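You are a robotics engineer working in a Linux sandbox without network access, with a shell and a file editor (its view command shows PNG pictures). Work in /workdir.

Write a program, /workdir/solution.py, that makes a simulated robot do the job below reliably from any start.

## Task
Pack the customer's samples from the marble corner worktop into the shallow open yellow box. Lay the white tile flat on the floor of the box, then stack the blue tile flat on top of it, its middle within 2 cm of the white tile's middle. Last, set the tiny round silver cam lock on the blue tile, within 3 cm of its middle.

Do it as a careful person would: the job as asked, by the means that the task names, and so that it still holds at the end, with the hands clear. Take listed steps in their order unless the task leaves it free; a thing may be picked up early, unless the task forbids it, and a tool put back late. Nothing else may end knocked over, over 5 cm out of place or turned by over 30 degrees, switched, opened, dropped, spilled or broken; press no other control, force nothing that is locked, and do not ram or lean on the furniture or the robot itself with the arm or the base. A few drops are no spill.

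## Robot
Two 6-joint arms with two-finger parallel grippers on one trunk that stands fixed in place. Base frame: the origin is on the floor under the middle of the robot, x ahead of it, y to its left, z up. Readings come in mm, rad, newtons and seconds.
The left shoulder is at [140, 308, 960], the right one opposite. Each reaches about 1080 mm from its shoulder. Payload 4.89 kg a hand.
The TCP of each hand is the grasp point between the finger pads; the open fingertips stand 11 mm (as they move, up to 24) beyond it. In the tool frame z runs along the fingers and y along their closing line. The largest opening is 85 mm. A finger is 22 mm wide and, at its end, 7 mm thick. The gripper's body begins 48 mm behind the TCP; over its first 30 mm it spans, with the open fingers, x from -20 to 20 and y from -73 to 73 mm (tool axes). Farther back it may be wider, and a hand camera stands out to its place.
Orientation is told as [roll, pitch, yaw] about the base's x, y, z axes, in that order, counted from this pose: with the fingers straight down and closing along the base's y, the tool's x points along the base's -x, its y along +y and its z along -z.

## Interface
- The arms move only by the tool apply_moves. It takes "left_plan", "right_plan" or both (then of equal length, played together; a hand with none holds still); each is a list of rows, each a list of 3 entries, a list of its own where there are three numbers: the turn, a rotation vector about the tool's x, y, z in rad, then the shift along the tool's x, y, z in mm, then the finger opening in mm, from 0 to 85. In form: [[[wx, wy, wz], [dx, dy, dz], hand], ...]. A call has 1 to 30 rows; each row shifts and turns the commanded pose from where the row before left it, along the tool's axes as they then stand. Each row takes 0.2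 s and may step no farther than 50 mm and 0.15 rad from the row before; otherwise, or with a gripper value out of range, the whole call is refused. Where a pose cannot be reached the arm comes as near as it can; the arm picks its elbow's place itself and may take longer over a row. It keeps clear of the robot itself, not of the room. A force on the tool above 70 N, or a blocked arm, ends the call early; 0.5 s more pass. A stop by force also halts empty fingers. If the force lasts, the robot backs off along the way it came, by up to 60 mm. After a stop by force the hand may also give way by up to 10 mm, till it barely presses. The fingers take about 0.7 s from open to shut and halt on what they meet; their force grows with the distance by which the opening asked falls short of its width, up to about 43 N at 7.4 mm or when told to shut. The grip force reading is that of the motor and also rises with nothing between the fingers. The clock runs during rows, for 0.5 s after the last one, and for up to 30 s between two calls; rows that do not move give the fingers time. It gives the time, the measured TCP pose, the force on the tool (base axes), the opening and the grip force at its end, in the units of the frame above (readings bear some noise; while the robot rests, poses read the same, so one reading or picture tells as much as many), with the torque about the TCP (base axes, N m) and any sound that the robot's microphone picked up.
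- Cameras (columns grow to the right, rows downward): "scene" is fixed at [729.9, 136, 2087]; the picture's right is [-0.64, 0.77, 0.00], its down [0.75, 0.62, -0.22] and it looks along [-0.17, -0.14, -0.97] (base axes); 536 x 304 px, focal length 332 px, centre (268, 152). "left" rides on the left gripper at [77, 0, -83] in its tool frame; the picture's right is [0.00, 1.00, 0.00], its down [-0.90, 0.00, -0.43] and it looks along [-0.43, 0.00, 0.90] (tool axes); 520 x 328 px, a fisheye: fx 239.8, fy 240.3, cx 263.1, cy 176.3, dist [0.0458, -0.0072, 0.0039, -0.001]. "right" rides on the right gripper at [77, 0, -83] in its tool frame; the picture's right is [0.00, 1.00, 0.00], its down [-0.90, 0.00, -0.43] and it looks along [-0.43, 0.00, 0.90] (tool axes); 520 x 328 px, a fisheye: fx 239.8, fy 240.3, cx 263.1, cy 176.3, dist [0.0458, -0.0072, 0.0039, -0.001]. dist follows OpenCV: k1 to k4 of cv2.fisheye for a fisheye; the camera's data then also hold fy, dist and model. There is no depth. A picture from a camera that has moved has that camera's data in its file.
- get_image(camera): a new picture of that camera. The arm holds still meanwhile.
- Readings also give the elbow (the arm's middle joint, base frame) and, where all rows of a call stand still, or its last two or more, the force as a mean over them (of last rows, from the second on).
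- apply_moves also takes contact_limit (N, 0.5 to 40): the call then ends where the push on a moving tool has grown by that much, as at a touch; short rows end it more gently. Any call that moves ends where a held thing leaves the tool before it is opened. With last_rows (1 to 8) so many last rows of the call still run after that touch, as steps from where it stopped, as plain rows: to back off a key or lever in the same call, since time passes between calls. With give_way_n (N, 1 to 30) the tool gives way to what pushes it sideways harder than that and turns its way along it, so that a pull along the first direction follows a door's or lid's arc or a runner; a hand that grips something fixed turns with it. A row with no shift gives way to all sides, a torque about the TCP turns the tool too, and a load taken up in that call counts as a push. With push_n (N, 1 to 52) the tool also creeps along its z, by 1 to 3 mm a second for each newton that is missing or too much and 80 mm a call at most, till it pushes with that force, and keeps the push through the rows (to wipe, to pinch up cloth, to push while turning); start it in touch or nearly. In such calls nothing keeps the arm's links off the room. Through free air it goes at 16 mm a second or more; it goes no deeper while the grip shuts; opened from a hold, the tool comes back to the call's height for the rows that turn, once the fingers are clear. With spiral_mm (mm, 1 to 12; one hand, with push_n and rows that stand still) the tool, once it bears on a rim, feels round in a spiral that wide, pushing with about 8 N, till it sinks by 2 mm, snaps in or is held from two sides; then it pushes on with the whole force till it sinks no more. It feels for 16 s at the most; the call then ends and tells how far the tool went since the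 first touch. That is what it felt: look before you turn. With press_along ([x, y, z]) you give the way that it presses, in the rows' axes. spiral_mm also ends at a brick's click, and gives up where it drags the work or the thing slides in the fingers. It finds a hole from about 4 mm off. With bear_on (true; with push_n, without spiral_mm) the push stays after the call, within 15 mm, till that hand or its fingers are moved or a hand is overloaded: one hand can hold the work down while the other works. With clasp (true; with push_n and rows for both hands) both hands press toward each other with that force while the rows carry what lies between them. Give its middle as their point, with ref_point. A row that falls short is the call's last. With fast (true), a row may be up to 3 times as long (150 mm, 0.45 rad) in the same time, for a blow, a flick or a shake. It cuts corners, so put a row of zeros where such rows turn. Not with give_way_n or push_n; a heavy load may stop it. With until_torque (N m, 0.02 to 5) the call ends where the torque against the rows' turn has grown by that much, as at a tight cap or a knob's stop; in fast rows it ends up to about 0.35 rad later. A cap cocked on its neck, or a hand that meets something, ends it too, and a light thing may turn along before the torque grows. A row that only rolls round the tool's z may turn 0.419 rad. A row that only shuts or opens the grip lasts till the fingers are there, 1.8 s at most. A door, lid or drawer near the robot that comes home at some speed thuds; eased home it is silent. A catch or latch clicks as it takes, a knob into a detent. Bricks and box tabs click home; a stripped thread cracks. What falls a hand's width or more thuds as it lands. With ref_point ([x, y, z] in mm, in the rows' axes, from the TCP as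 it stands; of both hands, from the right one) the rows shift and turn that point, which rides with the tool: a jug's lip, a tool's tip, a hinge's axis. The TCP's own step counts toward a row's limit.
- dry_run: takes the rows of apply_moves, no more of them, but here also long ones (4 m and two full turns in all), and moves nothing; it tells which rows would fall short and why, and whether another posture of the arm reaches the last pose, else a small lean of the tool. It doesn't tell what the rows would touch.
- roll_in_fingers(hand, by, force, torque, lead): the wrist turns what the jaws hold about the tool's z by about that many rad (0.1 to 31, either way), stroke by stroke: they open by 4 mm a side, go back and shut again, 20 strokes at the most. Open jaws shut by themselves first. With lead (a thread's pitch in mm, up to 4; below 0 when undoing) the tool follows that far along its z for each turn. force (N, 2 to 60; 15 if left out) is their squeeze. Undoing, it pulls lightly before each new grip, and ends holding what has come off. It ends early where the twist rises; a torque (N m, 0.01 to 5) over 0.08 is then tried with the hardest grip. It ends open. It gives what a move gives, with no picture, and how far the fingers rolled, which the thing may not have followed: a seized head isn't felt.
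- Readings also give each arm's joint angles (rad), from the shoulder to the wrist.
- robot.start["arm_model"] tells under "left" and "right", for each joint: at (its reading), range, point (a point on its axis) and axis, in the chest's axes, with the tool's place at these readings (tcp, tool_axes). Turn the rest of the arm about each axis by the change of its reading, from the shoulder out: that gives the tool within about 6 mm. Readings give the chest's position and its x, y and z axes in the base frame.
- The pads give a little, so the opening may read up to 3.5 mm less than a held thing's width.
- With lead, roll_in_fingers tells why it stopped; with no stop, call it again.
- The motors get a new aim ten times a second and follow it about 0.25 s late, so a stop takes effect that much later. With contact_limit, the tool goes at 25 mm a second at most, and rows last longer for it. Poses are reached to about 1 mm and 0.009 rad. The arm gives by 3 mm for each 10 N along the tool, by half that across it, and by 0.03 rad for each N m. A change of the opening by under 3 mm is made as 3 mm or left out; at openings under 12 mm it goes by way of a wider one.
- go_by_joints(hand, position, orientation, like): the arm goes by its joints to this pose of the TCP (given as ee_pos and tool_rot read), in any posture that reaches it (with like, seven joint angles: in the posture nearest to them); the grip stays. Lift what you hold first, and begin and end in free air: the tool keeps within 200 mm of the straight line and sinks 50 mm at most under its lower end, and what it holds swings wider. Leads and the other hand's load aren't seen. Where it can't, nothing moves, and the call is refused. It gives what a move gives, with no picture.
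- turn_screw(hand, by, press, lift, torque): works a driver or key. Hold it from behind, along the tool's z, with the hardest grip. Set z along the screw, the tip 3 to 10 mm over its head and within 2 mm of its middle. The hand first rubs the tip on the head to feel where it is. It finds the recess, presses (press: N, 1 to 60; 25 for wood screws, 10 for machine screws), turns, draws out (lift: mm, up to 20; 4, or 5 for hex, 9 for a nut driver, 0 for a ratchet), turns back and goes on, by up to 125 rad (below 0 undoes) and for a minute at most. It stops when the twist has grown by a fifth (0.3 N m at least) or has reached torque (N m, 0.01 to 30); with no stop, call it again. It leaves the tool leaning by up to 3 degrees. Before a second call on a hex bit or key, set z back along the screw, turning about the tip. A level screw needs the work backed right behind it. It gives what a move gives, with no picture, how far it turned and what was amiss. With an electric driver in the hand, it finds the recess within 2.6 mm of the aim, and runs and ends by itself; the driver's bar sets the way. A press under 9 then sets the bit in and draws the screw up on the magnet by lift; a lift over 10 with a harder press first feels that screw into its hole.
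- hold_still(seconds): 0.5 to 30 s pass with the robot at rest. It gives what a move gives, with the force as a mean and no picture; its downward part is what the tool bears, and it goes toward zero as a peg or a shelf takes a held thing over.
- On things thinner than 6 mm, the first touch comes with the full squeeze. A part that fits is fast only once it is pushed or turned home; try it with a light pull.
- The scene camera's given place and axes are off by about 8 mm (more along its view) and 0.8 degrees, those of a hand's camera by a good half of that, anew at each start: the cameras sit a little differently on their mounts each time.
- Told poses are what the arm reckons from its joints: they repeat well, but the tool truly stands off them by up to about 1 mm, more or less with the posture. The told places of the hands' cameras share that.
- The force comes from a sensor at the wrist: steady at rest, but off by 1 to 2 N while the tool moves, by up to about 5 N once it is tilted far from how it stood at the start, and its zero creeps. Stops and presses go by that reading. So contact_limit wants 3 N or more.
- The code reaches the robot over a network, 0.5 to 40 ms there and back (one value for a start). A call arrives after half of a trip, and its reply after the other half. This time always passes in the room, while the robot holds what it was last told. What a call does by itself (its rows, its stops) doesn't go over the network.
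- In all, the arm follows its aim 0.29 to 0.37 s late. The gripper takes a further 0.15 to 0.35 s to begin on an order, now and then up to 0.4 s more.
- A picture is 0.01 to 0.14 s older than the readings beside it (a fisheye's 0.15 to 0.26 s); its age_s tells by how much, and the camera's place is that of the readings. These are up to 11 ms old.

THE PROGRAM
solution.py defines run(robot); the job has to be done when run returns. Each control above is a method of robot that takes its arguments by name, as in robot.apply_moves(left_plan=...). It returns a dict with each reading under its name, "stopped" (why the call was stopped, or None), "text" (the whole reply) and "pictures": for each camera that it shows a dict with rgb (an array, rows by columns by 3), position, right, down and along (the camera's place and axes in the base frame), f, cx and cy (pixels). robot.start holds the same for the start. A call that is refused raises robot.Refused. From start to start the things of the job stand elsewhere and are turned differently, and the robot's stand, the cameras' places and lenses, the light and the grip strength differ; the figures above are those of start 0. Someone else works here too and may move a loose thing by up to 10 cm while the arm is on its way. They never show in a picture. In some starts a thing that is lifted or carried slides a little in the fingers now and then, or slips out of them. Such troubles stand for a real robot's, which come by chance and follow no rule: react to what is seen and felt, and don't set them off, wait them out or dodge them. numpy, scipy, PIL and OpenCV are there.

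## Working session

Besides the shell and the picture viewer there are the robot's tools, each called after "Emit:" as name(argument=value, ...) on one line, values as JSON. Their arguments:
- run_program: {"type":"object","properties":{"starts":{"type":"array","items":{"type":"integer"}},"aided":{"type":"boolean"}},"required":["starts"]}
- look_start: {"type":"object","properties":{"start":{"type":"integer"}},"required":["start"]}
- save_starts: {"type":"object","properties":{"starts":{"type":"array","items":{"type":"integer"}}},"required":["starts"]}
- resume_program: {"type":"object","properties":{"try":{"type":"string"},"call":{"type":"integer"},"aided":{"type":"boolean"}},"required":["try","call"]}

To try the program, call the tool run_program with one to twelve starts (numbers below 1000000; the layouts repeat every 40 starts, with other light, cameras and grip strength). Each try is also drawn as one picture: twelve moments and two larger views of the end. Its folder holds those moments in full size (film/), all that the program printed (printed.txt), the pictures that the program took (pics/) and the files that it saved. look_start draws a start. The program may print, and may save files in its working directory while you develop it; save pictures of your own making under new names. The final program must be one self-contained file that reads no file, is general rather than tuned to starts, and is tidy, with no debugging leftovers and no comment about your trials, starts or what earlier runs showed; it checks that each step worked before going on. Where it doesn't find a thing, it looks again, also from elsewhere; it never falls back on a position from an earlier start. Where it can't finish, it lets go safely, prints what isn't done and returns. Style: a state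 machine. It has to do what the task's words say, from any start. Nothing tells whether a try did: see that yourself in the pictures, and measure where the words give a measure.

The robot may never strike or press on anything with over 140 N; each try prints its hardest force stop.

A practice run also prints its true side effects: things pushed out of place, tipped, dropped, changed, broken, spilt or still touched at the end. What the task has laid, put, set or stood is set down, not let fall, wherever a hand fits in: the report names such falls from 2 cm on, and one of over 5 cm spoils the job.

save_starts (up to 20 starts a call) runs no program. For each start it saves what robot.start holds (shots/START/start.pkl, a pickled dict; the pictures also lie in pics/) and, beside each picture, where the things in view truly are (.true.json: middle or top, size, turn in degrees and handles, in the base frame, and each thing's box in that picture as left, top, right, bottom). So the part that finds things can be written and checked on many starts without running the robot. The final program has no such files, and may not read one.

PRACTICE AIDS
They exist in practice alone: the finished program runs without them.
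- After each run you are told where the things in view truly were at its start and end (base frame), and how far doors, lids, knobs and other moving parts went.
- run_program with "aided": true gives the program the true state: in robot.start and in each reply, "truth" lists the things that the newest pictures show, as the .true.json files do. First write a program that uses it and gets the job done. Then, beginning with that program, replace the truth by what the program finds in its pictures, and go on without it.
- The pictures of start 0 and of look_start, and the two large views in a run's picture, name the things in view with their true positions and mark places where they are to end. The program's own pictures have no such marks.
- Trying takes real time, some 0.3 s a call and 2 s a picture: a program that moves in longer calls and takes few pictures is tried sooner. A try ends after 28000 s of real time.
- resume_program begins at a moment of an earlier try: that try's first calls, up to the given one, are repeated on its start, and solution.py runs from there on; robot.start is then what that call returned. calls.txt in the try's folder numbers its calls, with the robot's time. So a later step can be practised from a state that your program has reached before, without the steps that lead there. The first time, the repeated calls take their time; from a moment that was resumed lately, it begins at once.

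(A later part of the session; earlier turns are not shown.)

```bash
cd /workdir; cat src/1_head.py src/2_vision.py
```

```text
"""Packs the white tile, the blue tile and the cam lock into the yellow box.

The right hand's camera surveys the worktop, and the right hand does the carrying. Either hand may
push a tile to where it can be grasped. Lengths are in mm and angles in rad, in the base frame.

A tool pose is (x, y, z, yaw, tilt): the camera rides on the side that yaw points to, and a positive
tilt leans the hand to that side. A thing's pose is (x, y, z, yaw, pitch, roll) of the middle of its
underside, with its long side along yaw.
"""
import itertools
from collections import namedtuple
from enum import Enum, auto
from functools import cached_property

import cv2
import numpy as np
from scipy import ndimage
from scipy.optimize import least_squares
from scipy.spatial.transform import Rotation

rad = np.radians
UP = np.array([0.0, 0.0, 1.0, 0.0, 0.0])

# The kitchen: the worktop's height is a first guess, the rest are bounds that the arms keep to.
WORKTOP_Z = 930.0
CABINETS_X, CABINETS_Z = 346.0, 1376.0
WALL_Y = -725.0
CLUTTER_HEIGHT = 170.0
BOX_FLOOR, BOX_WALL = 4.0, 5.0
WIDE_OPEN = 85.0


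# ---------------------------------------------------------------- geometry

def wrap(angle, period=2 * np.pi):
    return (angle + period / 2) % period - period / 2


def heading(angle):
    return np.stack([np.cos(angle), np.sin(angle)], axis=-1)


def length(vectors):
    return np.linalg.norm(vectors, axis=-1)


def ramp(value, low, high):
    return np.clip((value - low) / (high - low), 0, 1)


def blur(image, sigma):
    return cv2.GaussianBlur(image, (0, 0), sigma)


def disc(radius):
    return cv2.getStructuringElement(cv2.MORPH_ELLIPSE, (2 * radius + 1, 2 * radius + 1))


def plane_grid(low, high, step, z):
    x, y = np.meshgrid(np.arange(low[0], high[0], step), np.arange(low[1], high[1], step), indexing="ij")
    return np.stack([x, y, np.full(x.shape, z)], axis=-1).astype(np.float32)


def tool_axes(poses):
    """The tool's x, y and z axes, as the columns of a matrix for each tool pose."""
    cy, sy, ct, st = np.cos(poses[..., 3]), np.sin(poses[..., 3]), np.cos(poses[..., 4]), np.sin(poses[..., 4])
    entries = [-cy * ct, -sy, -cy * st, -sy * ct, cy, -sy * st, st, 0 * st, -ct]
    return np.stack(entries, axis=-1).reshape(poses.shape[:-1] + (3, 3))


def thing_axes(poses):
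    return Rotation.from_euler("ZYX", poses[..., 3:6].reshape(-1, 3)).as_matrix().reshape(poses.shape[:-1] + (3, 3))


def tool_points(poses, points):
    return poses[..., None, :3] + points @ np.swapaxes(tool_axes(poses), -1, -2)


def thing_points(poses, points):
    return poses[..., None, :3] + points @ np.swapaxes(thing_axes(poses), -1, -2)


def seen_from(pose, xy):
    """Places on the worktop, measured along and across a thing from its middle."""
    shift = xy - pose[:2]
    return np.stack([shift @ heading(pose[3]), shift @ heading(pose[3] + np.pi / 2)], axis=-1)


def finger_tip(opening):
    """How far the fingertips stand beyond the TCP."""
    return np.interp(opening, [14, 30, 50, 75, 85], [23.7, 23.1, 20.5, 14.0, 10.4])


def tip_depth(opening, tilt):
    """How far the lowest corner of the fingertips lies below the TCP."""
    return finger_tip(opening) * np.cos(tilt) + 11 * np.abs(np.sin(tilt))


def hand_parts(opening):
    """Convex lumps that together enclose pads, knuckles, links and palm, in the tool frame."""
    gap, tip = opening / 2, finger_tip(opening)
    link = max(gap + 30, 50)
    prisms = [(11, [(gap, tip), (gap + 7, tip), (gap + 12, tip - 14), (gap + 13, tip - 38), (gap, tip - 38)]),
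              (15, [(gap, tip - 38), (gap + 17, tip - 37), (gap + 26, tip - 44), (gap + 26, -50), (gap - 6, -50)]),
              (20, [(gap + 10, tip - 46), (link, -48), (link - 5, -65), (gap - 6, -65)]),
              (38, [(0, -66), (42, -66), (42, -85), (0, -85)])]
    return [np.array([(x, side * y, z) for x in (-half, 0, half) for y, z in profile])
            for half, profile in prisms for side in (-1, 1)]


def hand_points(opening):
    camera = [(x, y, -68) for x in (60, 100) for y in (-24, 0, 24)]
    wrist = [(50 * np.cos(a), 50 * np.sin(a), z) for a in np.arange(4) * np.pi / 2 for z in (-120, -180)]
    return np.vstack(hand_parts(opening) + [camera, wrist])


def anneal(cost, seed, spread, rounds=8, size=150):
    """Minimises cost(candidates, progress) by sampling ever closer around the best so far."""
    random = np.random.default_rng(0)
    best = seed[None]
    for step in range(rounds):
        noise = random.normal(size=(size,) + seed.shape) * np.asarray(spread) * 0.68 ** step
        pool = np.concatenate([best, best[random.integers(len(best), size=size)] + noise])
        best = pool[np.argsort(cost(pool, step / (rounds - 1)))[:10]]
    return best


# ---------------------------------------------------------------- pictures

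Shot = namedtuple("Shot", "picture tcp axes opening")


def camera_frame(picture, mount):
    """The camera's place and axes, corrected for how it sits on its mount."""
    told = np.array([picture["right"], picture["down"], picture["along"]]).T
    return picture["position"] + told @ mount[:3], told @ Rotation.from_rotvec(mount[3:6]).as_matrix()


class View:
    """A picture of the hand's fisheye camera, in which points of the room can be looked up."""

    def __init__(self, shot, mount, hidden=()):
        self.shot = shot
        self.hidden = hand_parts(shot.opening) + list(hidden)
        self.eye, self.frame = (part.astype(np.float32) for part in camera_frame(shot.picture, mount))
        self.focal = np.float32([shot.picture["f"], shot.picture["fy"]])
        self.centre = np.float32([shot.picture["cx"], shot.picture["cy"]])
        self.dist = np.float32([*shot.picture["dist"][::-1], 1])

    def project(self, points):
        ray = (points.astype(np.float32) - self.eye) @ self.frame
        aside = np.hypot(ray[..., 0], ray[..., 1]) + 1e-6
        angle = np.arctan2(aside, ray[..., 2])
        return self.centre + self.focal * ray[..., :2] * (angle * np.polyval(self.dist, angle ** 2) / aside)[..., None]

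    def sample(self, image, points):
        return cv2.remap(image, self.project(points), None, cv2.INTER_LINEAR)

    def trust(self, points):
        """Near points that are seen from above count the most."""
        ray = self.eye - points
        distance = length(ray)
        return np.minimum((220 / distance) ** 2, 1.5) * ramp(ray[..., 2] / distance, 0.35, 0.6)

    @cached_property
    def clear(self):
        """1 where the picture shows the room, 0 on the hand, on its load and at the lens's rim."""
        row, column = np.indices(self.shot.picture["rgb"].shape[:2])
        hand = np.zeros(row.shape, np.uint8)
        for part in self.hidden:
            points = (part[:, None] + part[None]).reshape(-1, 3) / 2
            pixels = self.project(self.shot.tcp + points @ self.shot.axes.T).round().astype(np.int32)
            cv2.fillConvexPoly(hand, cv2.convexHull(pixels), 1)
        in_lens = length((np.dstack([column, row]) - self.centre) / self.focal) < 1.1
        return (in_lens & (cv2.dilate(hand, disc(3)) == 0)).astype(np.float32)

    @cached_property
    def tones(self):
        """Log red, green and blue, counted from the colour of the marble."""
        tones = np.log(blur(self.shot.picture["rgb"].astype(np.float32), 0.7) + 8)
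        pale = (np.ptp(tones, axis=2) < 0.38) & (tones[..., 1] > np.log(80)) & (self.clear > 0)
        return tones - np.median(tones[pale] if pale.any() else tones[self.clear > 0], axis=0)

    @cached_property
    def classes(self):
        red, green, blue = cv2.split(self.tones)
        warm, hue = ramp(red - blue, 0.18, 0.36), ramp((green - blue) / np.maximum(red - blue, 0.1), 0.53, 0.61)
        found = {"blue": ramp(blue - red, 0.12, 0.34), "yellow": warm * hue, "brown": warm * (1 - hue),
                 "dark": ramp(-green, 0.6, 0.9) * (1 - warm * hue)}
        return {**found, "pale": 1 - np.max(list(found.values()), axis=0)}

    @cached_property
    def evidence(self):
        """For each thing three layers: one that is higher on it than around it, one that marks what
        can't be part of it, and where the picture is clear."""
        red, green, blue = cv2.split(self.tones)
        classes = self.classes
        veins = ramp(np.abs(blur(green, 1.0) - blur(green, 2.5)), 0.002, 0.015)
        # The lock is a dark spot on the marble and a colourless one on the blue tile or in the box.
        colour = np.abs(red - blue)
        amid_colour = cv2.morphologyEx((colour > 0.25).astype(np.uint8), cv2.MORPH_CLOSE, disc(20))
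        between = cv2.morphologyEx(amid_colour, cv2.MORPH_GRADIENT, disc(2))
        layers = {"white tile": (blue / 0.1, 2 * np.maximum(veins, 1 - classes["pale"]), self.clear),
                  "blue tile": (1.5 * classes["blue"], 0.5 * (1 - classes["blue"]), self.clear),
                  "box": (1.5 * classes["yellow"], 0.5 * (1 - classes["yellow"]), self.clear),
                  "cam lock": (np.where(amid_colour, -colour / 0.25, -green / 0.35), ramp(colour, 0.3, 0.5),
                               self.clear * (1 - between))}
        return {name: cv2.merge(three) for name, three in layers.items()}


def match_veins(views, top, reach):
    """Spots of the marble that two views share, as (first view, second view, ray in each)."""
    step, half = 1.5, 14
    grid = plane_grid((350, -680), (1150, 250), step, top)
    plans = []
    for view in views:
        green = view.sample(cv2.split(view.tones)[1], grid)
        usable = view.sample(view.classes["pale"] * view.clear, grid) > 0.9
        usable &= length(grid[..., :2] - view.eye[:2]) < 1.25 * (view.eye[2] - top)
        usable = cv2.erode(usable.astype(np.uint8), np.ones((2 * half + 1,) * 2, np.uint8))
        plans.append((blur(green, 0.8) - blur(green, 4), usable))

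    def window(image, row, column, size):
        return image[row - size:row + size + 1, column - size:column + size + 1]

    def summit(three):
        return 0.5 * (three[0] - three[2]) / (three[0] - 2 * three[1] + three[2] - 1e-9)

    border = half + reach
    for i, j in itertools.combinations(range(len(views)), 2):
        shared = np.pad((plans[i][1] & plans[j][1])[border:-border, border:-border], border)
        spots = cv2.goodFeaturesToTrack(plans[i][0], 50, 0.05, 12, mask=shared, blockSize=9)
        for column, row in [] if spots is None else spots[:, 0].astype(int):
            likeness = cv2.matchTemplate(window(plans[j][0], row, column, border),
                                         window(plans[i][0], row, column, half), cv2.TM_CCOEFF_NORMED)
            r, c = np.unravel_index(likeness.argmax(), likeness.shape)
            if likeness[r, c] > 0.7 and 0 < min(r, c) and max(r, c) < 2 * reach:
                shift = [r + summit(likeness[r - 1:r + 2, c]) - reach, c + summit(likeness[r, c - 1:c + 2]) - reach, 0]
                spot = grid[row, column]
                yield (i, j, (spot - views[i].eye) @ views[i].frame,
                       (spot + step * np.array(shift) - views[j].eye) @ views[j].frame)


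def calibrate(shots, mount, top):
    """The camera's mount and the worktop's height with which the marble lines up in all shots."""
    for reach in (14, 4):
        matches = list(match_veins([View(shot, mount) for shot in shots], top, reach))
        if len(matches) < 30:
            break
        first, second, first_rays, second_rays = map(np.array, zip(*matches))

        def misfit(guess):
            eyes, frames = map(np.array, zip(*[camera_frame(shot.picture, guess) for shot in shots]))

            def landing(index, rays):
                rays = np.einsum("nij,nj->ni", frames[index], rays)
                return eyes[index, :2] + rays[:, :2] * ((guess[6] - eyes[index, 2]) / rays[:, 2])[:, None]

            apart = landing(first, first_rays) - landing(second, second_rays)
            return np.r_[apart.ravel(), guess[:3] / 5, guess[3:6] / 0.01]

        best = least_squares(misfit, np.r_[mount, top], loss="cauchy", x_scale=[1, 1, 1, 0.005, 0.005, 0.005, 1]).x
        mount, top = best[:6], best[6]
    return mount, top


# ---------------------------------------------------------------- things

Sighting = namedtuple("Sighting", "pose score")


class Thing:
    """A thing of known size that is found by laying its outline over the pictures."""

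    def __init__(self, name, size, sure):
        self.name, self.size, self.sure = name, np.array(size, float), sure
        self.pose = None
        self.not_at = []
        self.small = size[0] < 30
        half = self.size[:2] / 2
        if self.small:
            normals = heading(np.arange(16) * np.pi / 8)
            outline, face = normals * half, normals[::4] * 2
        else:
            sides = [((t * (half[0] - 4), side * half[1]), (0, side)) for side in (-1, 1) for t in np.linspace(-1, 1, 14)]
            ends = [((end * half[0], t * (half[1] - 4)), (end, 0)) for end in (-1, 1) for t in np.linspace(-1, 1, 7)]
            outline, normals = map(np.array, zip(*sides + ends))
            face = np.array(list(itertools.product(np.linspace(-1, 1, 9), np.linspace(-1, 1, 5)))) * (half - 7)
            if name == "box":
                face = (outline - 3 * normals)[::3]
        sole = np.array(list(itertools.product(np.linspace(-1, 1, 7), np.linspace(-1, 1, 4)))) * half
        self.outline, self.normals, self.face, self.sole = (np.pad(part, ((0, 0), (0, 1))).astype(np.float32)
                                                            for part in (outline, normals, face, sole))

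    @property
    def flat(self):
        return length(self.pose[4:]) < rad(2.5)

    def score(self, poses, views, gap=2.0, unseen=0.0):
        """How well each pose agrees with the views: 1 for an outline that shows all round, 0 for none.
        A stretch of outline that is out of sight counts as unseen."""
        poses = poses.astype(np.float32)
        axes = np.swapaxes(thing_axes(poses), 1, 2).astype(np.float32)
        foot, normals = poses[:, None, :3] + self.outline @ axes, self.normals @ axes
        height = axes[:, None, 2] * np.float32(self.size[2])
        face = poses[:, None, :3] + self.face @ axes + height
        edge = edge_weight = foreign = face_weight = 0
        for view in views:
            trust = view.trust(poses[:, None, :3])
            if not trust.any():
                continue
            layers = view.evidence[self.name]
            # A white tile's side lies in shade, so its edge shows at the top all round.
            at_top = (((view.eye - foot) * normals).sum(-1, keepdims=True) < 0) | (self.name == "white tile")
            rim = foot + height * at_top
            inner, outer, on_face = (view.sample(layers, p) for p in (rim - gap * normals, rim + gap * normals, face))
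            weight = trust * inner[..., 2] * outer[..., 2]
            edge, edge_weight = edge + weight * np.clip(inner[..., 0] - outer[..., 0], -0.3, 1), edge_weight + weight
            weight = trust * on_face[..., 2]
            foreign, face_weight = foreign + weight * on_face[..., 1], face_weight + weight
        if np.isscalar(edge):
            return np.full(len(poses), -1.0)
        edge = (edge + 0.15 * unseen) / (edge_weight + 0.15)
        if self.small:
            edge = np.hstack([edge, np.sort(edge, axis=1)[:, :5].repeat(2, axis=1)])
        return edge.mean(1) - ((foreign + 0.05 * (0.5 - unseen)) / (face_weight + 0.05)).mean(1)

    def refine(self, pose, views, spread, unseen=0.0, **sampling):
        def cost(poses, progress):
            return -self.score(poses, views, max(0.6 * spread[0], 2.0) ** (1 - progress) * 1.5 ** progress, unseen)

        pose = anneal(cost, pose, spread, **sampling).mean(0)
        return Sighting(pose, self.score(pose[None], views, unseen=unseen)[0])

    def seeds(self, views, grid, step):
        """The grid points that look the most like this thing's inside."""
        total = weight = 0
        for view in views:
            own, foreign, clear = cv2.split(view.sample(view.evidence[self.name], grid))
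            if self.small:
                foreign = blur(own * clear, 4) / (blur(clear, 4) + 1e-3) - own
            trust = clear * view.trust(grid)
            total, weight = total + trust * foreign, weight + trust
        if self.small:
            return grid[blur(total / (weight + 0.2), 1.2) < -0.08]
        total, weight = (ndimage.uniform_filter(part, int(0.7 * self.size[1] / step) | 1) for part in (total, weight))
        unlike = (total + 0.015) / (weight + 0.015)
        return grid[unlike < 0.55][np.argsort(unlike[unlike < 0.55])[:600]]

    def search(self, views, centre, reach, level, unseen=0.0):
        """The best sightings of the thing lying flat at this level around the centre, best first."""
        step = 2.5 if self.small else 6 if self.size[2] < 20 else 10
        grid = plane_grid(np.subtract(centre[:2], reach), np.add(centre[:2], reach), step, level + self.size[2] / 2)
        yaws = [0] if self.small else np.arange(0, np.pi, rad(6))
        poses = np.array([(x, y, level, yaw, 0, 0) for x, y, _ in self.seeds(views, grid, step) for yaw in yaws])
        if not len(poses):
            return []
        scores = np.concatenate([self.score(batch, views, max(0.7 * step, 2), unseen)
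                                 for batch in np.array_split(poses, len(poses) // 4000 + 1)])
        spread = (0.6 * step, 0.6 * step, 0, 0 if self.small else 0.05, 0, 0)
        found = []
        while len(found) < 4 and np.isfinite(scores.max()):
            pose = poses[scores.argmax()]
            found.append(self.refine(pose, views, spread, unseen))
            near = length(poses[:, :2] - pose[:2]) < (20 if self.small else 0.4 * self.size[1])
            scores[near & (np.abs(wrap(poses[:, 3] - pose[3], np.pi)) < 0.35)] = -np.inf
        return sorted(found, key=lambda sighting: -sighting.score)
```

```bash
cd /workdir; cat src/3_room.py
```

```text
# ---------------------------------------------------------------- the worktop

class Room:
    """A chart of the worktop: how high it is, where it ends and what tall things stand on it."""

    LOW, HIGH, CELL = (200, -760), (1300, 400), 2.0

    def __init__(self, top):
        self.top = top
        self.grid = plane_grid(self.LOW, self.HIGH, self.CELL, top)
        self.seen = {name: np.zeros(self.grid.shape[:2], bool) for name in ("any", "pale", "brown", "dark")}
        self.clutter = np.zeros(self.grid.shape[:2], np.float32)
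        self.inset = np.zeros(self.grid.shape[:2], np.float32)

    def chart(self, *views):
        """Takes in more views. What is brown or dark is floor if it lies before a broad stretch of
        marble; behind one, dark is the sink and brown is something tall."""
        for view in views:
            layers = cv2.merge([view.clear] + [view.classes[name] for name in ("pale", "brown", "dark")])
            found = view.sample(layers, self.grid) > 0.8
            found &= (found[..., 0] & (view.trust(self.grid) > 0.05))[..., None]
            for index, name in enumerate(self.seen):
                self.seen[name] |= found[..., index]

        def broad(mask, kernel):
            return cv2.morphologyEx(mask.astype(np.uint8), cv2.MORPH_OPEN, kernel) > 0

        def distance_to(mask):
            return self.CELL * np.minimum(cv2.distanceTransform((~mask).astype(np.uint8), cv2.DIST_L2, 5), 500)

        off = broad(self.seen["brown"] | self.seen["dark"] | ~self.seen["any"], disc(6))
        behind_edge = np.maximum.accumulate(broad(~off, np.ones((60, 25), np.uint8)), axis=0)
        brown = broad(self.seen["brown"] & ~self.seen["pale"] & behind_edge, disc(5))
        tall = np.zeros(brown.shape, np.uint8)
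        for contour in cv2.findContours(brown.astype(np.uint8), cv2.RETR_EXTERNAL, cv2.CHAIN_APPROX_SIMPLE)[0]:
            if cv2.contourArea(contour) * self.CELL ** 2 > 2500:
                cv2.fillConvexPoly(tall, cv2.convexHull(contour), 1)
        self.clutter = CLUTTER_HEIGHT * (1 - ramp(distance_to(tall > 0), 10, 25))
        self.inset = distance_to(~behind_edge | (tall > 0) | broad(off & ~self.seen["pale"], disc(14)))

    def at(self, layer, points):
        row, column = (np.clip(((points[..., axis] - self.LOW[axis]) / self.CELL + 0.5).astype(int), 0,
                               layer.shape[axis] - 1) for axis in (0, 1))
        return layer[row, column]

    def heights(self, things, margin, open_box=True):
        """The height of whatever is on top at each place, with the things grown by the margin."""
        ground = self.top + self.clutter
        for thing in things:
            depth = (thing.size[:2] / 2 - np.abs(seen_from(thing.pose, self.grid[..., :2]))).min(-1)
            normal = thing_axes(thing.pose)[:, 2]
            z = thing.pose[2] + thing.size[2] - (self.grid[..., :2] - thing.pose[:2]) @ normal[:2] / normal[2]
            if thing.name == "box" and open_box:
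                z = np.where(depth > BOX_WALL + margin, thing.pose[2] + BOX_FLOOR, z)
            ground = np.where(depth > -margin, np.maximum(ground, z), ground)
        return Ground(self, ground)


class Ground(namedtuple("Ground", "room layer")):
    def under(self, points):
        return self.room.at(self.layer, points)

    def gap(self, points):
        """How far the nearest of each set of points stands above the ground."""
        return (points[..., 2] - self.under(points)).min(-1)


# ---------------------------------------------------------------- the arms

class Slipped(Exception):
    """The held thing has left the fingers."""


class Blocked(Exception):
    """A move met something that wasn't expected, or no clear way was found for it."""


Links = namedtuple("Links", "azimuth spare_reach roll elbow forearm_end wrist")


def effort(steps):
    """A measure in mm for steps between tool poses."""
    return np.hypot(length(steps[..., :3]), 120 * length(steps[..., 3:]))


def resample(path, step, turn):
    """Poses along a path, evenly spaced and no farther apart than step and turn."""
    path = np.asarray(path)
    steps = np.diff(path, axis=0)
    marks = np.r_[0, np.cumsum(np.maximum(length(steps[:, :3]) / step, length(steps[:, 3:]) / turn) + 1e-9)]
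    stops = np.linspace(0, marks[-1], int(np.ceil(marks[-1])) + 1)
    return np.stack([np.interp(stops, marks, part) for part in path.T], axis=-1)


class Arm:
    def __init__(self, robot, side):
        self.robot, self.side, self.reading = robot, side, robot.start
        self.opening = WIDE_OPEN
        self.load_width = None
        model = robot.start["arm_model"][side]
        joints = np.array(model["point"]) + robot.start["chest position"]
        aside, wrist_axis = np.array(model["axis"][1]), np.array(model["axis"][5])
        self.base = joints[0]
        self.upper_arm, self.forearm = length(np.cross([joints[3] - joints[1], joints[4] - joints[3]], aside))
        self.offset = (joints[5] - joints[0]) @ aside
        self.link = abs((joints[6] - joints[5]) @ wrist_axis)
        self.hand = np.subtract(model["tcp"], model["point"][5]) @ model["tool_axes"][2]

    def read(self, name):
        return np.array(self.reading[f"{self.side}_{name}"], float)

    @property
    def axes(self):
        return Rotation.from_euler("xyz", self.read("tool_rot")).as_matrix() @ np.diag([-1.0, 1.0, -1.0])

    @property
    def pose(self):
        _, tilt, yaw = self.read("tool_rot")
        return self.unwound(np.r_[self.read("ee_pos"), yaw, tilt])

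    def links(self, poses):
        """Where the arm stands for these tool poses."""
        axes = tool_axes(poses)
        wrist = poses[..., :3] - self.hand * axes[..., 2]
        out = wrist - self.base
        azimuth = np.arctan2(out[..., 1], out[..., 0]) - np.arcsin(np.clip(self.offset / length(out[..., :2]), -1, 1))
        ahead = np.stack([np.cos(azimuth), np.sin(azimuth), 0 * azimuth], axis=-1)
        aside = np.cross(UP[:3], ahead)
        link = np.cross(axes[..., 2], aside)
        link /= length(link)[..., None]
        end = wrist - self.link * link - self.offset * aside
        span = length(end - self.base)
        bend = (self.upper_arm ** 2 + span ** 2 - self.forearm ** 2) / (2 * self.upper_arm * span)
        slope = (np.arcsin((end[..., 2] - self.base[2]) / span) + np.arccos(np.clip(bend, -1, 1)))[..., None]
        elbow = self.base + self.upper_arm * (np.cos(slope) * ahead + np.sin(slope) * UP[:3])
        turned = poses[..., 3] - azimuth
        roll = turned + wrap(-np.arctan2((link * axes[..., 1]).sum(-1), -(link * axes[..., 0]).sum(-1)) - turned)
        return Links(azimuth, self.upper_arm + self.forearm - span, roll, elbow, end, wrist)

    def unwound(self, poses):
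        """The same poses, with the yaw that the last joint can turn to."""
        poses = np.array(poses, float)
        roll = self.links(poses).roll
        poses[..., 3] += wrap(roll) - roll
        return poses

    def strain(self, poses, ground):
        """By how many mm the poses overstep the arm's reach or bring its links too near the room."""
        links = self.links(poses)
        shares = np.array([0, 0.14, 0.26, 0.42, 0.6, 0.8, 1])[:, None]
        balls = links.elbow[..., None, :] * (1 - shares) + links.forearm_end[..., None, :] * shares
        balls = np.concatenate([balls, links.wrist[..., None, :]], axis=-2)
        radii = np.array([61, 61, 58, 48, 45, 45, 66, 66])
        to_cabinets = np.hypot(np.maximum(CABINETS_X - balls[..., 0], 0), np.maximum(CABINETS_Z - balls[..., 2], 0))
        free = np.minimum(np.minimum(to_cabinets, balls[..., 1] - WALL_Y), balls[..., 2] - ground.under(balls)) - radii
        overstep = [8 - links.spare_reach, 200 * (np.abs(links.roll) - 2.98), -free.min(-1),
                    200 * (poses[..., 4] - rad(66)), 200 * (rad(-30) - poses[..., 4])]
        return np.maximum(overstep, 0).sum(0)

    def trouble(self, poses, ground, opening, room=0.0):
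        """The strain, plus the mm that the hand lacks to stand this far clear of the ground."""
        gap = ground.gap(tool_points(poses, hand_points(opening)))
        return self.strain(poses, ground) + np.maximum(room - gap, 0)

    def send(self, rows, **guard):
        """Plays the rows; tells whether they ended at a touch that was asked for."""
        self.reading = self.robot.apply_moves(**{f"{self.side}_plan": rows}, **guard)
        stopped = self.reading["stopped"] or ""
        self.check_load("left the tool" in stopped)
        if stopped and "as was asked" not in stopped:
            raise Blocked(stopped)
        return bool(stopped)

    def check_load(self, reported=False):
        if self.load_width and (reported or self.read("width") < self.load_width - 5):
            self.load_width = None
            raise Slipped

    def follow(self, path, step=40.0, turn=0.12, **guard):
        """Goes through these poses from where the tool stands; tells whether it stopped at a touch."""
        position, axes, rows = self.read("ee_pos"), self.axes, []
        for pose in resample([self.pose, *path], step, turn)[1:]:
            share = 0
            while share < 1:
                spin = Rotation.from_matrix(axes.T @ tool_axes(pose)).as_rotvec()
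                shift = axes.T @ (pose[:3] - position)
                share = min(1, 0.145 / (length(spin) + 1e-9), 48 / (length(shift) + 1e-9))
                rows.append([(share * spin).tolist(), (share * shift).tolist(), self.opening])
                position, axes = position + share * axes @ shift, axes @ Rotation.from_rotvec(share * spin).as_matrix()
        return any(self.send(rows[first:first + 30], **guard) for first in range(0, len(rows), 30))

    def feel_down(self, pose):
        return self.follow([pose], step=4, contact_limit=4)

    def grip(self, opening):
        self.opening = float(opening)
        self.send([[[0, 0, 0], [0, 0, 0], self.opening]])
        return float(self.read("width"))

    def shoot(self):
        self.reading = self.robot.hold_still(seconds=0.5)
        self.check_load()
        picture = self.robot.get_image(camera=self.side)["pictures"][self.side]
        return Shot(picture, self.read("ee_pos"), self.axes, float(self.read("width")))


def find_way(start, goal, price, spread):
    """The cheapest path from start to goal over three free corners. price(poses) gives what each pose
    costs beside the way itself: (what must not be, what had better not be)."""
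    shares = np.linspace(0, 1, 12, endpoint=False)[:, None]

    def paths(corners):
        ends = np.ones((len(corners), 1, 1))
        knots = np.concatenate([ends * start, corners, ends * goal], axis=1)
        legs = knots[:, :-1, None] * (1 - shares) + knots[:, 1:, None] * shares
        return np.concatenate([legs.reshape(len(corners), -1, 5), knots[:, -1:]], axis=1)

    def cost(corners, _=None):
        path = paths(corners)
        faults, risks = price(path)
        steps = effort(np.diff(path, axis=1))
        return (steps * (1 + risks[:, 1:] + faults[:, 1:])).sum(1) + 60 * faults.max(1)

    corners = np.linspace(start, goal, 5)[None, 1:-1]
    if cost(corners)[0] > effort(goal - start) + 10:
        corners = anneal(cost, corners[0], spread, rounds=9, size=100)[:1]
    return paths(corners)[0], cost(corners)[0]
```

```bash
cd /workdir; cat src/4_job.py
```

```text
# ---------------------------------------------------------------- the job

class Hold(namedtuple("Hold", "x z tilt")):
    """How a thing sits in the fingers: its underside's middle in the tool frame, and the tool's
    tilt at which it is level."""

    @classmethod
    def between(cls, tool, thing):
        x, _, z = (thing[:3] - tool[:3]) @ tool_axes(tool)
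        return cls(x, z, tool[4] - thing[4] * np.cos(tool[3] - thing[3]))

    def thing_pose(self, tool):
        return np.r_[tool[:3] + tool_axes(tool) @ [self.x, 0, self.z], tool[3], tool[4] - self.tilt, 0]

    def tool_poses(self, things):
        tools = np.concatenate([things[..., :4], np.full_like(things[..., :1], self.tilt)], axis=-1)
        tools[..., :3] -= tool_axes(tools) @ [self.x, 0, self.z]
        return tools

    def in_tool_frame(self, points):
        return [self.x, 0, self.z] + points @ tool_axes(np.array([0, 0, 0, 0, self.tilt]))


def slide(pose, spot, direction, distance):
    """Where a flat tile ends when a fingertip takes this spot of it along."""
    middle, yaw, steps = pose[:2].copy(), pose[3], 6
    for _ in range(steps):
        lever = spot[0] * heading(yaw + np.pi / 2) - spot[1] * heading(yaw)
        step = direction * distance / steps
        turn = lever @ step / (75 ** 2 + lever @ lever)
        middle, yaw = middle + step - turn * lever, yaw + turn
    return np.r_[middle, pose[2], yaw, 0, 0]


class State(Enum):
    PREPARE = auto()
    SURVEY = auto()
    CHOOSE = auto()
    LOCATE = auto()
    PUSH = auto()
    GRASP = auto()
    CARRY = auto()
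    AIM = auto()
    SET_DOWN = auto()
    CHECK = auto()
    RECOVER = auto()
    FINISH = auto()


class Job:
    # Places on the worktop that the survey looks at: x, y, and the tool's yaw and tilt in degrees.
    SURVEY = [(540, -300, -20, 10), (620, -380, 50, 10), (600, -320, 110, 15), (560, -420, 155, 25),
              (760, -430, 155, 25), (820, -200, 165, 30), (730, -50, 60, 10), (850, 40, 170, 25), (1010, 10, 175, 40)]
    PARKED = {"left": (430, 510, 1035, 0, 0), "right": (440, -420, 1035, 0, 0)}
    GOOD_GRASP, POSSIBLE_GRASP = 6.0, 12.0

    def __init__(self, robot):
        self.left, self.right = Arm(robot, "left"), Arm(robot, "right")
        self.box = Thing("box", (200, 140, 35), sure=0.4)
        self.white = Thing("white tile", (150, 75, 8), sure=0.27)
        self.blue = Thing("blue tile", (150, 75, 8), sure=0.4)
        self.lock = Thing("cam lock", (14, 14, 12), sure=0.4)
        self.items = [self.white, self.blue, self.lock]
        self.room, self.mount = Room(WORKTOP_Z), np.zeros(6)
        self.views = []
        self.surveys = self.pushes = self.aims = 0
        self.item = self.hold = self.target = None
        self.into_box = True
        self.felt = None

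    def run(self):
        state = State.PREPARE
        for _ in range(140):
            if state is State.FINISH:
                break
            try:
                state = getattr(self, state.name.lower())()
            except Slipped:
                print(f"The {self.item.name} slipped out of the fingers.")
                state = State.RECOVER
            except (Blocked, self.right.robot.Refused) as reason:
                print(f"A move in {state.name} failed: {reason}")
                state = State.RECOVER
        self.finish()

    # ------------------------------------------------------------ what is where

    def ground(self, margin, without=None, open_box=True):
        things = [thing for thing in (self.box, *self.items) if thing is not without and thing.pose is not None]
        return self.room.heights(things, margin, open_box)

    def in_box(self, item):
        if item.pose is None or self.box.pose is None:
            return False
        return bool((np.abs(seen_from(self.box.pose, item.pose[:2])) < self.box.size[:2] / 2).all())

    def support(self, item):
        return (self.box, *self.items)[self.items.index(item)]

    def level_in_box(self, item):
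        return self.room.top + BOX_FLOOR + sum(below.size[2] for below in self.items[:self.items.index(item)])

    def in_place(self, item):
        if not self.in_box(item) or not item.flat or abs(item.pose[2] - self.level_in_box(item)) > 3:
            return False
        if item is self.white:
            corners = seen_from(self.box.pose, thing_points(item.pose, item.sole)[:, :2])
            return bool((np.abs(corners) < self.box.size[:2] / 2 + 2).all())
        support = self.support(item)
        return self.in_place(support) and length(item.pose[:2] - support.pose[:2]) < (24 if item.small else 15)

    def move_box(self, pose):
        """Takes a new pose for the box; what lies in it goes along."""
        turn = 0 if self.box.pose is None else wrap(pose[3] - self.box.pose[3], np.pi)
        for item in filter(self.in_box, self.items):
            along, across = seen_from(self.box.pose, item.pose[:2])
            yaw = self.box.pose[3] + turn
            item.pose[:2] = pose[:2] + along * heading(yaw) + across * heading(yaw + np.pi / 2)
            item.pose[3] += turn
        self.box.pose = pose

    def find(self, thing, views, centre, reach):
        """The likeliest sighting of the thing near the centre, at rest on what lies under it."""
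        top = self.room.top
        if thing is self.box:
            return next(iter(thing.search(views, centre, reach, top)), Sighting(None, -1))
        under = [other for other in self.items[:self.items.index(thing)] if other.pose is not None]
        beneath = self.room.heights(under + [self.box] * (self.box.pose is not None), 0)
        found = []
        for level in {top, top if thing.pose is None else float(beneath.under(thing.pose))}:
            for pose, score in thing.search(views, centre, reach, level):
                rest = float(np.median(beneath.under(thing_points(pose, thing.sole))))
                if abs(rest - level) > 1:
                    pose[2] = rest
                    pose, score = thing.refine(pose, views, (5, 5, 0, 0.02 * (not thing.small), 0, 0))
                found.append(Sighting(pose, score))

        def merit(sighting):
            place = sighting.pose[:2]
            expected = thing.pose is not None and length(place - thing.pose[:2]) < 10
            tried = sum(length(place - empty) < 8 for empty in thing.not_at)
            return sighting.score + 0.06 * expected - 0.2 * tried - 0.3 * (self.room.at(self.room.inset, place) == 0)

        best = max(found, key=merit, default=Sighting(None, -1))
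        return best if thing.small or best.pose is None else self.allow_lean(thing, views, best)

    def allow_lean(self, tile, views, flat):
        """Lets a tile's sighting lean, if it overlaps something that it could lean on."""
        if np.ptp(self.ground(12, without=tile).under(thing_points(flat.pose, tile.sole))) < 3:
            return flat
        seeds = [(6, 0, 0), (18, 0.3, 0), (18, -0.3, 0), (20, 0, 0.6), (20, 0, -0.6)]
        leaning = [tile.refine(np.r_[flat.pose[:2], self.room.top + lift, flat.pose[3], pitch, roll], views,
                               (10, 10, 8, 0.08, 0.1, 0.18), rounds=10, size=250) for lift, pitch, roll in seeds]
        best = max(leaning, key=lambda sighting: sighting.score)
        apart = length(best.pose[4:]) > rad(3) or best.pose[2] > flat.pose[2] + 12
        return best if apart and best.score > flat.score + 0.08 else flat

    # ------------------------------------------------------------ looking

    def travel(self, arm, goal):
        """Takes the empty hand to a pose, round whatever is in the way."""
        ground = self.ground(10, open_box=False)
        headroom = 45 if any(thing.pose is None for thing in (self.box, *self.items)) else 8

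        def price(poses):
            faults = arm.trouble(poses, ground, arm.opening, headroom)
            return faults, 0 * faults

        path, _ = find_way(arm.pose, arm.unwound(goal), price, (70, 70, 20, 0.4, 0.2))
        faults, _ = price(path)
        if faults.max() > max(faults[0], faults[-1]) + 8:
            raise Blocked("there is no clear way")
        arm.follow(path)

    def rise(self, arm):
        """Lifts the hand straight up until it is clear of what stands around it."""
        pose = arm.pose
        gap = self.ground(10, open_box=False).gap(tool_points(pose, hand_points(arm.opening)))
        arm.follow([pose + UP * np.clip(12 - gap, 0, 60)], step=15)

    def look_at(self, spot, distance, yaw, tilt):
        """Points the hand at the spot, as nearly in the asked way as it can, and takes a picture."""
        arm = self.right
        tilts = np.r_[tilt, rad([0, 15, 25, 35, 45])]
        options = np.array(list(itertools.product((1, 0.85, 0.7), rad([0, 25, -25, 50, -50, 90, -90, 135, -135, 180]),
                                                  tilts, (0, 40, 80, 140))))
        scale, turn, tilts, short = options.T
        toward_base = (arm.base[:2] - spot[:2]) / length(arm.base[:2] - spot[:2])
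        poses = np.column_stack([spot[:2] + short[:, None] * toward_base, np.full(len(options), spot[2]), yaw + turn, tilts])
        poses[:, :3] -= (distance * scale)[:, None] * tool_axes(poses)[..., 2]
        poses = arm.unwound(poses)
        cost = 20 * arm.trouble(poses, self.ground(10, open_box=False), WIDE_OPEN, 10)
        cost += 30 * np.abs(turn) + 60 * np.abs(tilts - tilt) + 80 * (1 - scale) + 0.7 * short
        arm.opening = WIDE_OPEN
        self.travel(arm, poses[cost.argmin()])
        self.views.append(View(arm.shoot(), self.mount))
        self.room.chart(self.views[-1])
        return self.views[-1]

    def look_closely(self, thing, aside):
        """Looks at a loose item the way it is to be grasped, and at the box and its load from above."""
        if thing is self.box or self.in_place(thing):
            yaw = self.right.pose[3]
            yaw += wrap(self.box.pose[3] + np.pi / 2 - yaw, np.pi)
            return self.look_at(thing.pose[:3], 125, yaw + aside, rad(20))
        pose, _ = self.best_grasp(thing)
        return self.look_at(thing.pose[:3], 95, pose[3] + aside, rad(20) if aside else pose[4])

    def pin_down(self, thing, views=()):
        """Looks at the thing, from more than one side if need be, until it shows where it was thought to be."""
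        views, aside = list(views), 0
        for attempt in range(5):
            if attempt or not views:
                views = views[-1:] + [self.look_closely(thing, aside)]
            pose, score = self.find(thing, views, thing.pose, 130)
            aside = rad(70) * (-1) ** attempt
            if score < 0.5 * thing.sure:
                continue
            moved = length(pose[:2] - thing.pose[:2]) > 15
            if thing is self.box:
                self.move_box(pose)
            thing.pose = pose
            if moved:
                aside = 0
            elif score > thing.sure and (thing.flat or len(views) > 1):
                return True
        return False

    # ------------------------------------------------------------ planning

    def grasps(self, item, poses):
        """The ways to grasp the item at each of these poses: the tool's poses, and what each costs."""
        flips = np.arange(12) * np.pi / 6 if item.small else (0, np.pi)
        offsets = (0, 3, -3, 6, -6) if item.small else (0, 15, -15, 30, -30, 45, -45)
        flip, tilt, offset = np.array(list(itertools.product(flips, rad([0, 10, -10, 20, -20, -25, 25, 30, 35]), offsets))).T
        width = item.size[1]
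        x, y, z, yaw, pitch, roll = poses.T[..., None]
        yaw, pitch = yaw + flip, pitch * np.cos(flip)
        along = offset * np.cos(pitch) + finger_tip(width) * np.sin(tilt)
        z = z - offset * np.sin(pitch) - np.abs(roll) * width / 2 + 0.7 + tip_depth(width, tilt)
        tools = np.stack([x + along * np.cos(yaw), y + along * np.sin(yaw), z, yaw, tilt + 0 * z], axis=-1)
        tools = self.right.unwound(tools)
        points = tool_points(tools, np.vstack([hand_parts(width)[:2], hand_parts(self.opening_for(item))[:2]]).reshape(-1, 3))
        points = np.concatenate([points, tool_points(tools, hand_points(self.opening_for(item)))], axis=-2)
        tight, roomy = self.ground(1.5, without=item), self.ground(8, without=item)
        shallow = np.maximum(0.5 - tight.gap(points), 0)
        tools[..., 2] += np.minimum(shallow, 3)
        cost = np.abs(tilt - pitch) / rad(10) + np.abs(offset) / offsets[1] + 0.2 * np.abs(self.right.links(tools).roll)
        cost += 1.5 * (roomy.gap(points) < -1) + 0.5 * np.minimum(shallow, 3) + 15 * (shallow > 3) + 15 * (np.abs(roll) > 0.25)
        strain = self.right.strain(tools + 18 * UP, tight)
        return tools, cost + 15 * (strain > 0) + 0.1 * strain

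    def best_grasp(self, item):
        tools, costs = self.grasps(item, item.pose[None])
        return tools[0, costs.argmin()], costs.min()

    @staticmethod
    def opening_for(item):
        return min(item.size[1] + 22, WIDE_OPEN)

    def load_points(self):
        return np.vstack([self.hold.in_tool_frame(self.item.sole), hand_points(self.item.size[1])])

    def places_in_box(self):
        """Poses for the held item on its support, and what each costs."""
        item, box, support = self.item, self.box, self.support(self.item)
        to_middle = box.pose[:2] - support.pose[:2]
        shares = np.array([0, 4, 8]) / max(length(to_middle), 8)
        turns = np.arange(12) * np.pi / 6 if item.small else (0, np.pi)
        yaws = [yaw + turn for yaw in {box.pose[3], support.pose[3]} for turn in turns]
        places = np.array([(*support.pose[:2] + share * to_middle, self.level_in_box(item), yaw, 0, 0)
                           for share in shares for yaw in yaws])
        return places, 3 * length(places[:, :2] - support.pose[:2])

    def free_places(self):
        """Poses for the held item on the bare worktop, within easy reach, and what each costs."""
        spots = plane_grid((400, -560), (900, 100), 20, self.room.top).reshape(-1, 3)
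        spots = spots[(self.room.at(self.room.inset, spots) > 70) & (length(spots[:, :2] - self.right.base[:2]) < 800)]
        places = np.array([(*spot, yaw, 0, 0) for spot in spots for yaw in np.arange(12) * np.pi / 6])
        soles = thing_points(places, self.item.sole)
        crowded = sum(self.ground(margin, without=self.item).gap(soles) < -1 for margin in (10, 30, 60, 100))
        return places, 150.0 * crowded

    def choose_target(self):
        """Picks where the held item goes; returns how much would be in the way there."""
        arm = self.right
        places, costs = self.places_in_box() if self.into_box else self.free_places()
        tools = arm.unwound(self.hold.tool_poses(places))
        ground = self.ground(1, without=self.item)
        sunk = np.maximum(-ground.gap(tool_points(tools, hand_points(self.opening_for(self.item)))) - 8, 0)
        faults = sunk + arm.strain(tools + 30 * UP, ground)
        best = (costs + 100 * faults + 0.5 * effort(tools - arm.pose)).argmin()
        self.target = places[best]
< truncated lines 295-300 >
...room, self.load_points()
        ground = self.ground(15, without=self.item, open_box=False)
        ground = Ground(room, np.maximum(ground.layer, room.top + 6))

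        def lifted(poses):
            return poses + UP * (8 - ground.gap(tool_points(poses, points)))[..., None]

        def price(poses):
            poses = lifted(poses)
            middles = tool_points(poses, np.array([[self.hold.x, 0, self.hold.z]]))[..., 0, :]
            height = middles[..., 2] - room.top
            faults = arm.strain(poses, ground) + np.maximum(height - 46, 0)
            risks = ramp(height, 14.5, 16) + 2 * ramp(height, 22, 43) + 25 * ramp(-room.at(room.inset, middles), -60, -10)
            return faults, risks

        start, goal = arm.pose, arm.unwound(self.hold.tool_poses(self.target))
        entries = [(goal, 0)]
        if self.into_box and not self.in_box(self.item):
            axis = int(self.item.small)
            shift = heading(self.box.pose[3] + axis * np.pi / 2) * ((self.box.size[axis] + self.item.size[0]) / 2 + 20)
            entries = [(goal, 700)] + [(goal + np.r_[side * shift, 0, 0, 0], 0) for side in (1, -1)]
        ways = []
        for entry, surcharge in entries:
            path, cost = find_way(start, entry, price, (70, 70, 0, 0.4, 0))
            last = np.linspace(entry, goal, 20)
            faults, risks = price(last)
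            ways.append((cost + surcharge + effort(goal - entry) * (1 + risks + faults).mean() + 60 * faults.max(),
                         np.vstack([path, last])))
        path = lifted(resample(min(ways, key=lambda way: way[0])[1], 5, 0.05))
        if price(path)[0].max() > 40:
            raise Blocked("there is no clear way for the load")
        marks = np.r_[0, np.cumsum(effort(np.diff(path * (1 - UP), axis=0)))]
        path[:, 2] = (path[:, 2] - 0.7 * np.abs(marks[:, None] - marks)).max(1)
        return path

    def push_options(self, tile):
        """Pushes as (spot on the tile's edge, direction, distance), those first that help the most."""
        options, results = [], []
        for spot, normal in zip(tile.outline[::2], tile.normals[::2]):
            for slant, distance in itertools.product((0, 0.35, -0.35), (15, 30, 55, 85)):
                direction = heading(tile.pose[3] + np.arctan2(-normal[1], -normal[0]) + slant)
                options.append((thing_points(tile.pose, spot[None])[0], direction, distance))
                results.append(slide(tile.pose, spot, direction, distance))
        results = np.array(results)
        under = self.ground(4, without=tile).under(thing_points(results, tile.sole))
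        results[:, 2] = under.min(1)
        costs = self.grasps(tile, results)[1].min(1) + 3 * (np.ptp(under, axis=1) > 3)
        costs += 2 * np.minimum(under - results[:, 2:3], 40).mean(1) + 0.01 * np.array([option[2] for option in options])
        costs += 30 * ramp(-self.room.at(self.room.inset, results), -50, -25)
        return [options[index] for index in np.argsort(costs) if costs[index] < self.best_grasp(tile)[1] + 2][:80]

    def pushing_stroke(self, tile, spot, direction, distance):
        """An arm and its first and last pose for this push with shut fingers, or None."""
        ends = np.array([spot[:2] - 22 * direction, spot[:2] + (distance - 9) * direction])
        others, all_things = self.ground(3, without=tile), self.ground(3)
        for tilt, arm, side in itertools.product(rad([0, 20, 35, 50]), (self.right, self.left), (1, -1)):
            yaw = np.arctan2(*(spot[:2] - arm.base[:2])[::-1]) + side * rad(155)
            tips = np.linspace(*ends, 12) + heading(yaw) * (finger_tip(0) * np.sin(tilt) - 11 * np.cos(tilt) * (tilt > 0))
            poses = arm.unwound([(*tip, spot[2] + 2 + tip_depth(0, tilt), yaw, tilt) for tip in tips])
            lack = max(1.5 - others.gap(tool_points(poses, hand_points(0))).min(), 0)
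            poses[:, 2] += lack
            clear = lack < 3 and all_things.gap(tool_points(poses[0], hand_points(0))) > 1
            if clear and not arm.strain(np.vstack([poses, poses + 20 * UP]), others).any():
                return arm, poses[0], poses[-1]
        return None

    # ------------------------------------------------------------ the states

    def prepare(self):
        """Brings both hands down below the wall cabinets, and the left one out of the way."""
        for arm in (self.left, self.right):
            arm.follow([np.r_[arm.pose[:2], self.PARKED[arm.side][2], 0, 0]])
        self.travel(self.left, self.PARKED["left"])
        return State.SURVEY

    def survey(self):
        """Looks over the whole worktop, each time from other places, and finds what isn't packed yet."""
        if self.surveys == 4:
            return State.FINISH
        shift = 45 * heading(2.1 * self.surveys) * (self.surveys > 0)
        self.surveys += 1
        wanted = [self.box] + [item for item in self.items if not self.in_place(item)]
        for thing in wanted[1:]:
            thing.pose = None
        shots = [self.look_at(np.r_[(x, y) + shift, self.room.top], 125, rad(yaw), rad(tilt)).shot
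                 for x, y, yaw, tilt in self.SURVEY]
        self.mount, top = calibrate(shots, self.mount, self.room.top)
        views = [View(shot, self.mount) for shot in shots]
        self.room = Room(top)
        self.room.chart(*views)
        for thing in wanted:
            pose, score = self.find(thing, views, (740, -220), 440)
            if score < 0.3 * thing.sure:
                print(f"The {thing.name} wasn't found.")
                return State.SURVEY
            if thing is self.box:
                self.move_box(pose)
            thing.pose = pose
        return State.CHECK if any(map(self.in_box, self.items)) else State.CHOOSE

    def choose(self):
        """Picks the next item in order; a later one that lies in the box too early comes out first."""
        pending = [item for item in self.items if not self.in_place(item)]
        if not pending:
            return State.FINISH
        early = [item for item in pending[1:] if self.in_box(item)]
        self.item, self.into_box = (early[-1], False) if early else (pending[0], True)
        packed = [item for item in self.items if item not in pending]
        if self.item.small and self.in_box(self.item) and self.best_grasp(self.item)[1] > self.POSSIBLE_GRASP:
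            self.item, self.into_box = (early[:-1] or packed or [self.item])[-1], False
        return State.LOCATE

    def locate(self):
        item = self.item
        was_in_box = self.in_box(item)
        if not self.pin_down(item):
            item.not_at.append(item.pose[:2])
            item.pose = None
            return State.SURVEY
        if self.in_box(item) != was_in_box:
            return State.CHOOSE
        cost = self.best_grasp(item)[1]
        may_push = not item.small and self.pushes < 10
        if may_push and cost > (self.GOOD_GRASP if self.pushes < 3 and not was_in_box else self.POSSIBLE_GRASP):
            return State.PUSH
        return State.GRASP

    def push(self):
        """Nudges a tile that is out of reach, hemmed in or propped up to where it can be grasped."""
        self.pushes += 1
        tile = self.item
        strokes = (self.pushing_stroke(tile, *option) for option in self.push_options(tile))
        arm, first, last = next(filter(None, strokes), (None, None, None))
        if arm is None:
            return State.GRASP
        if arm is self.left:
            self.travel(self.right, self.PARKED["right"])
        arm.grip(0)
        self.travel(arm, self.above(first, 0))
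        touched = arm.feel_down(first - 4 * UP)
        floor = arm.pose[2] - first[2] + 2 if touched else 0
        if floor < 3.5:
            arm.follow([first + floor * UP])
            arm.follow([last + floor * UP], step=5, contact_limit=15)
        self.rise(arm)
        if arm is self.left:
            self.travel(arm, self.PARKED["left"])
        return State.LOCATE

    def above(self, pose, opening):
        gap = self.ground(10, open_box=False).gap(tool_points(pose, hand_points(opening)))
        return pose + UP * np.clip(9 - gap, 17, 60)

    def grasp(self):
        """Feels down beside the item, shuts the fingers and checks by their width that they hold it."""
        arm, item = self.right, self.item
        width, opening = item.size[1], self.opening_for(item)
        if self.felt is not None and length(item.pose[:2] - self.felt[0]) < 5:
            item.pose[:2] += self.felt[1]
        pose, cost = self.best_grasp(item)
        if cost > self.POSSIBLE_GRASP + 15:
            return State.FINISH
        arm.opening = opening
        self.travel(arm, self.above(pose, opening))
        arm.grip(opening)
        torque = arm.read("ft_torque")
        lengthen = tip_depth(width, pose[4]) - tip_depth(opening, pose[4])
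        touched = arm.feel_down(pose - (lengthen + 4) * UP)
        floor = arm.pose[2] - pose[2] + lengthen + 0.7 if touched else 0
        if floor > 4.5:
            across = heading(pose[3] + np.pi / 2)
            side = np.sign((arm.read("ft_torque") - torque)[:2] @ [across[1], -across[0]])
            self.felt = (item.pose[:2].copy(), 4 * side * across)
            print(f"A finger came down on the {item.name} or on something beside it.")
            self.rise(arm)
            return State.LOCATE
        self.felt = None
        arm.follow([pose + floor * UP])
        held = arm.grip(max(width - 15, 0))
        if not width - 4 < held < width + 3:
            print(f"The fingers didn't get hold of the {item.name}.")
            item.not_at += [item.pose[:2].copy()] * item.small
            arm.grip(opening)
            self.rise(arm)
            return State.LOCATE
        arm.load_width, self.aims = held, 0
        self.hold = Hold.between(arm.pose, item.pose + [0, 0, floor, 0, 0, 0])
        return State.CARRY

    def carry(self):
        if self.choose_target() > 3 and self.into_box and not self.in_box(self.item):
            self.into_box = False
            self.choose_target()
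        path = self.carry_path()
        self.right.follow(path[:1], step=12)
        self.right.follow(path, step=20, turn=0.1)
        self.item.pose = self.hold.thing_pose(self.right.pose)
        return State.AIM if self.into_box else State.SET_DOWN

    def aim(self):
        """Looks how the item sits in the fingers now, and whether the box still stands under it."""
        arm, item, box = self.right, self.item, self.box
        self.aims += 1
        shot = arm.shoot()
        item.pose = self.hold.thing_pose(arm.pose)
        if not item.small:
            views = [View(shot, self.mount)]
            seeds = [item.pose + np.r_[shift * heading(item.pose[3]), 0, 0, 0, 0] for shift in (0, 25, -25)]
            pose, score = max((item.refine(seed, views, (6, 6, 3, 0.01, 0.06, 0), unseen=0.4) for seed in seeds),
                              key=lambda sighting: sighting.score)
            if score > max(item.score(item.pose[None], views, unseen=0.4)[0] + 0.15, item.sure):
                self.hold = Hold.between(arm.pose, pose)
        body = np.vstack([item.sole, item.sole + [0, 0, item.size[2]]])
        views = [View(shot, self.mount, hidden=[self.hold.in_tool_frame(body[::3])])]
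        in_sight = box.score(box.pose[None], views, gap=3, unseen=0.5)[0]
        elsewhere = max(box.search(views, box.pose, 130, self.room.top, unseen=0.5), key=lambda sighting: sighting.score,
                        default=Sighting(None, -1))
        moved = elsewhere.score > max(in_sight + 0.12, 0.55)
        if moved:
            self.move_box(elsewhere.pose)
        if self.aims > 4 or not (moved or in_sight > 0.5):
            self.into_box = False
            return State.CARRY
        self.choose_target()
        return State.CARRY if length(self.target[:2] - item.pose[:2]) > 12 and moved else State.SET_DOWN

    def set_down(self):
        """Lowers the item until it bears, and lets go only if that is at the height it should be."""
        arm, item = self.right, self.item
        pose = arm.unwound(self.hold.tool_poses(self.target))
        above = np.r_[pose[:2], max(arm.pose[2], pose[2] + 10), pose[3:]]
        if effort(above - arm.pose) > 3:
            arm.follow([above], step=15, turn=0.1)
        touched = arm.feel_down(pose - 7 * UP)
        if self.into_box and not (touched and -5 < arm.pose[2] - pose[2] < 12):
            print(f"The {item.name} didn't come to rest where it should.")
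            arm.follow([above], step=15)
            self.aims += 1
            return State.AIM
        arm.load_width = None
        arm.grip(self.opening_for(item))
        item.pose = self.target.copy()
        self.rise(arm)
        return State.CHECK

    def check(self):
        """Looks at the box and at all that shows in it, and at the item that was last handled."""
        if not self.pin_down(self.box):
            return State.SURVEY
        for item in self.items:
            covered = item is self.white and self.in_box(item) and self.in_box(self.blue)
            if not covered and (item is self.item or self.in_box(item)) and not self.pin_down(item, self.views[-1:]):
                item.pose = None
                return State.SURVEY
        return State.CHOOSE

    def recover(self):
        """After a slip or a failed move: puts down what is still held and looks how things stand."""
        arm = self.right
        if self.hold is not None and (arm.load_width or arm.opening < self.item.size[1]):
            self.let_go()
        for arm in (self.left, self.right):
            self.rise(arm)
        if effort(self.left.pose - self.PARKED["left"]) > 30:
            self.travel(self.left, self.PARKED["left"])
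        return State.SURVEY if any(thing.pose is None for thing in (self.box, *self.items)) else State.CHECK

    def let_go(self):
        arm, item = self.right, self.item
        if arm.load_width:
            arm.feel_down(arm.pose - UP * (self.hold.thing_pose(arm.pose)[2] - self.room.top + 5))
            arm.load_width = None
            arm.grip(self.opening_for(item))
        item.pose = self.hold.thing_pose(arm.pose) * [1, 1, 1, 1, 0, 0]
        item.pose[2] = self.ground(0, without=item).under(item.pose)
        self.hold = None

    def finish(self):
        """Leaves with empty hands, clear of the work, and says what is undone."""
        try:
            if self.right.load_width:
                self.let_go()
            self.rise(self.right)
            self.travel(self.right, np.r_[self.right.pose[:2], self.PARKED["right"][2], self.right.pose[3:]])
        except (Slipped, Blocked, self.right.robot.Refused) as reason:
            print(f"The hand couldn't draw back all the way: {reason}")
        undone = [item.name for item in self.items if not self.in_place(item)]
        print(f"Not packed as asked: {', '.join(undone)}." if undone else "Both tiles and the cam lock are packed.")


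def run(robot):
    Job(robot).run()
```

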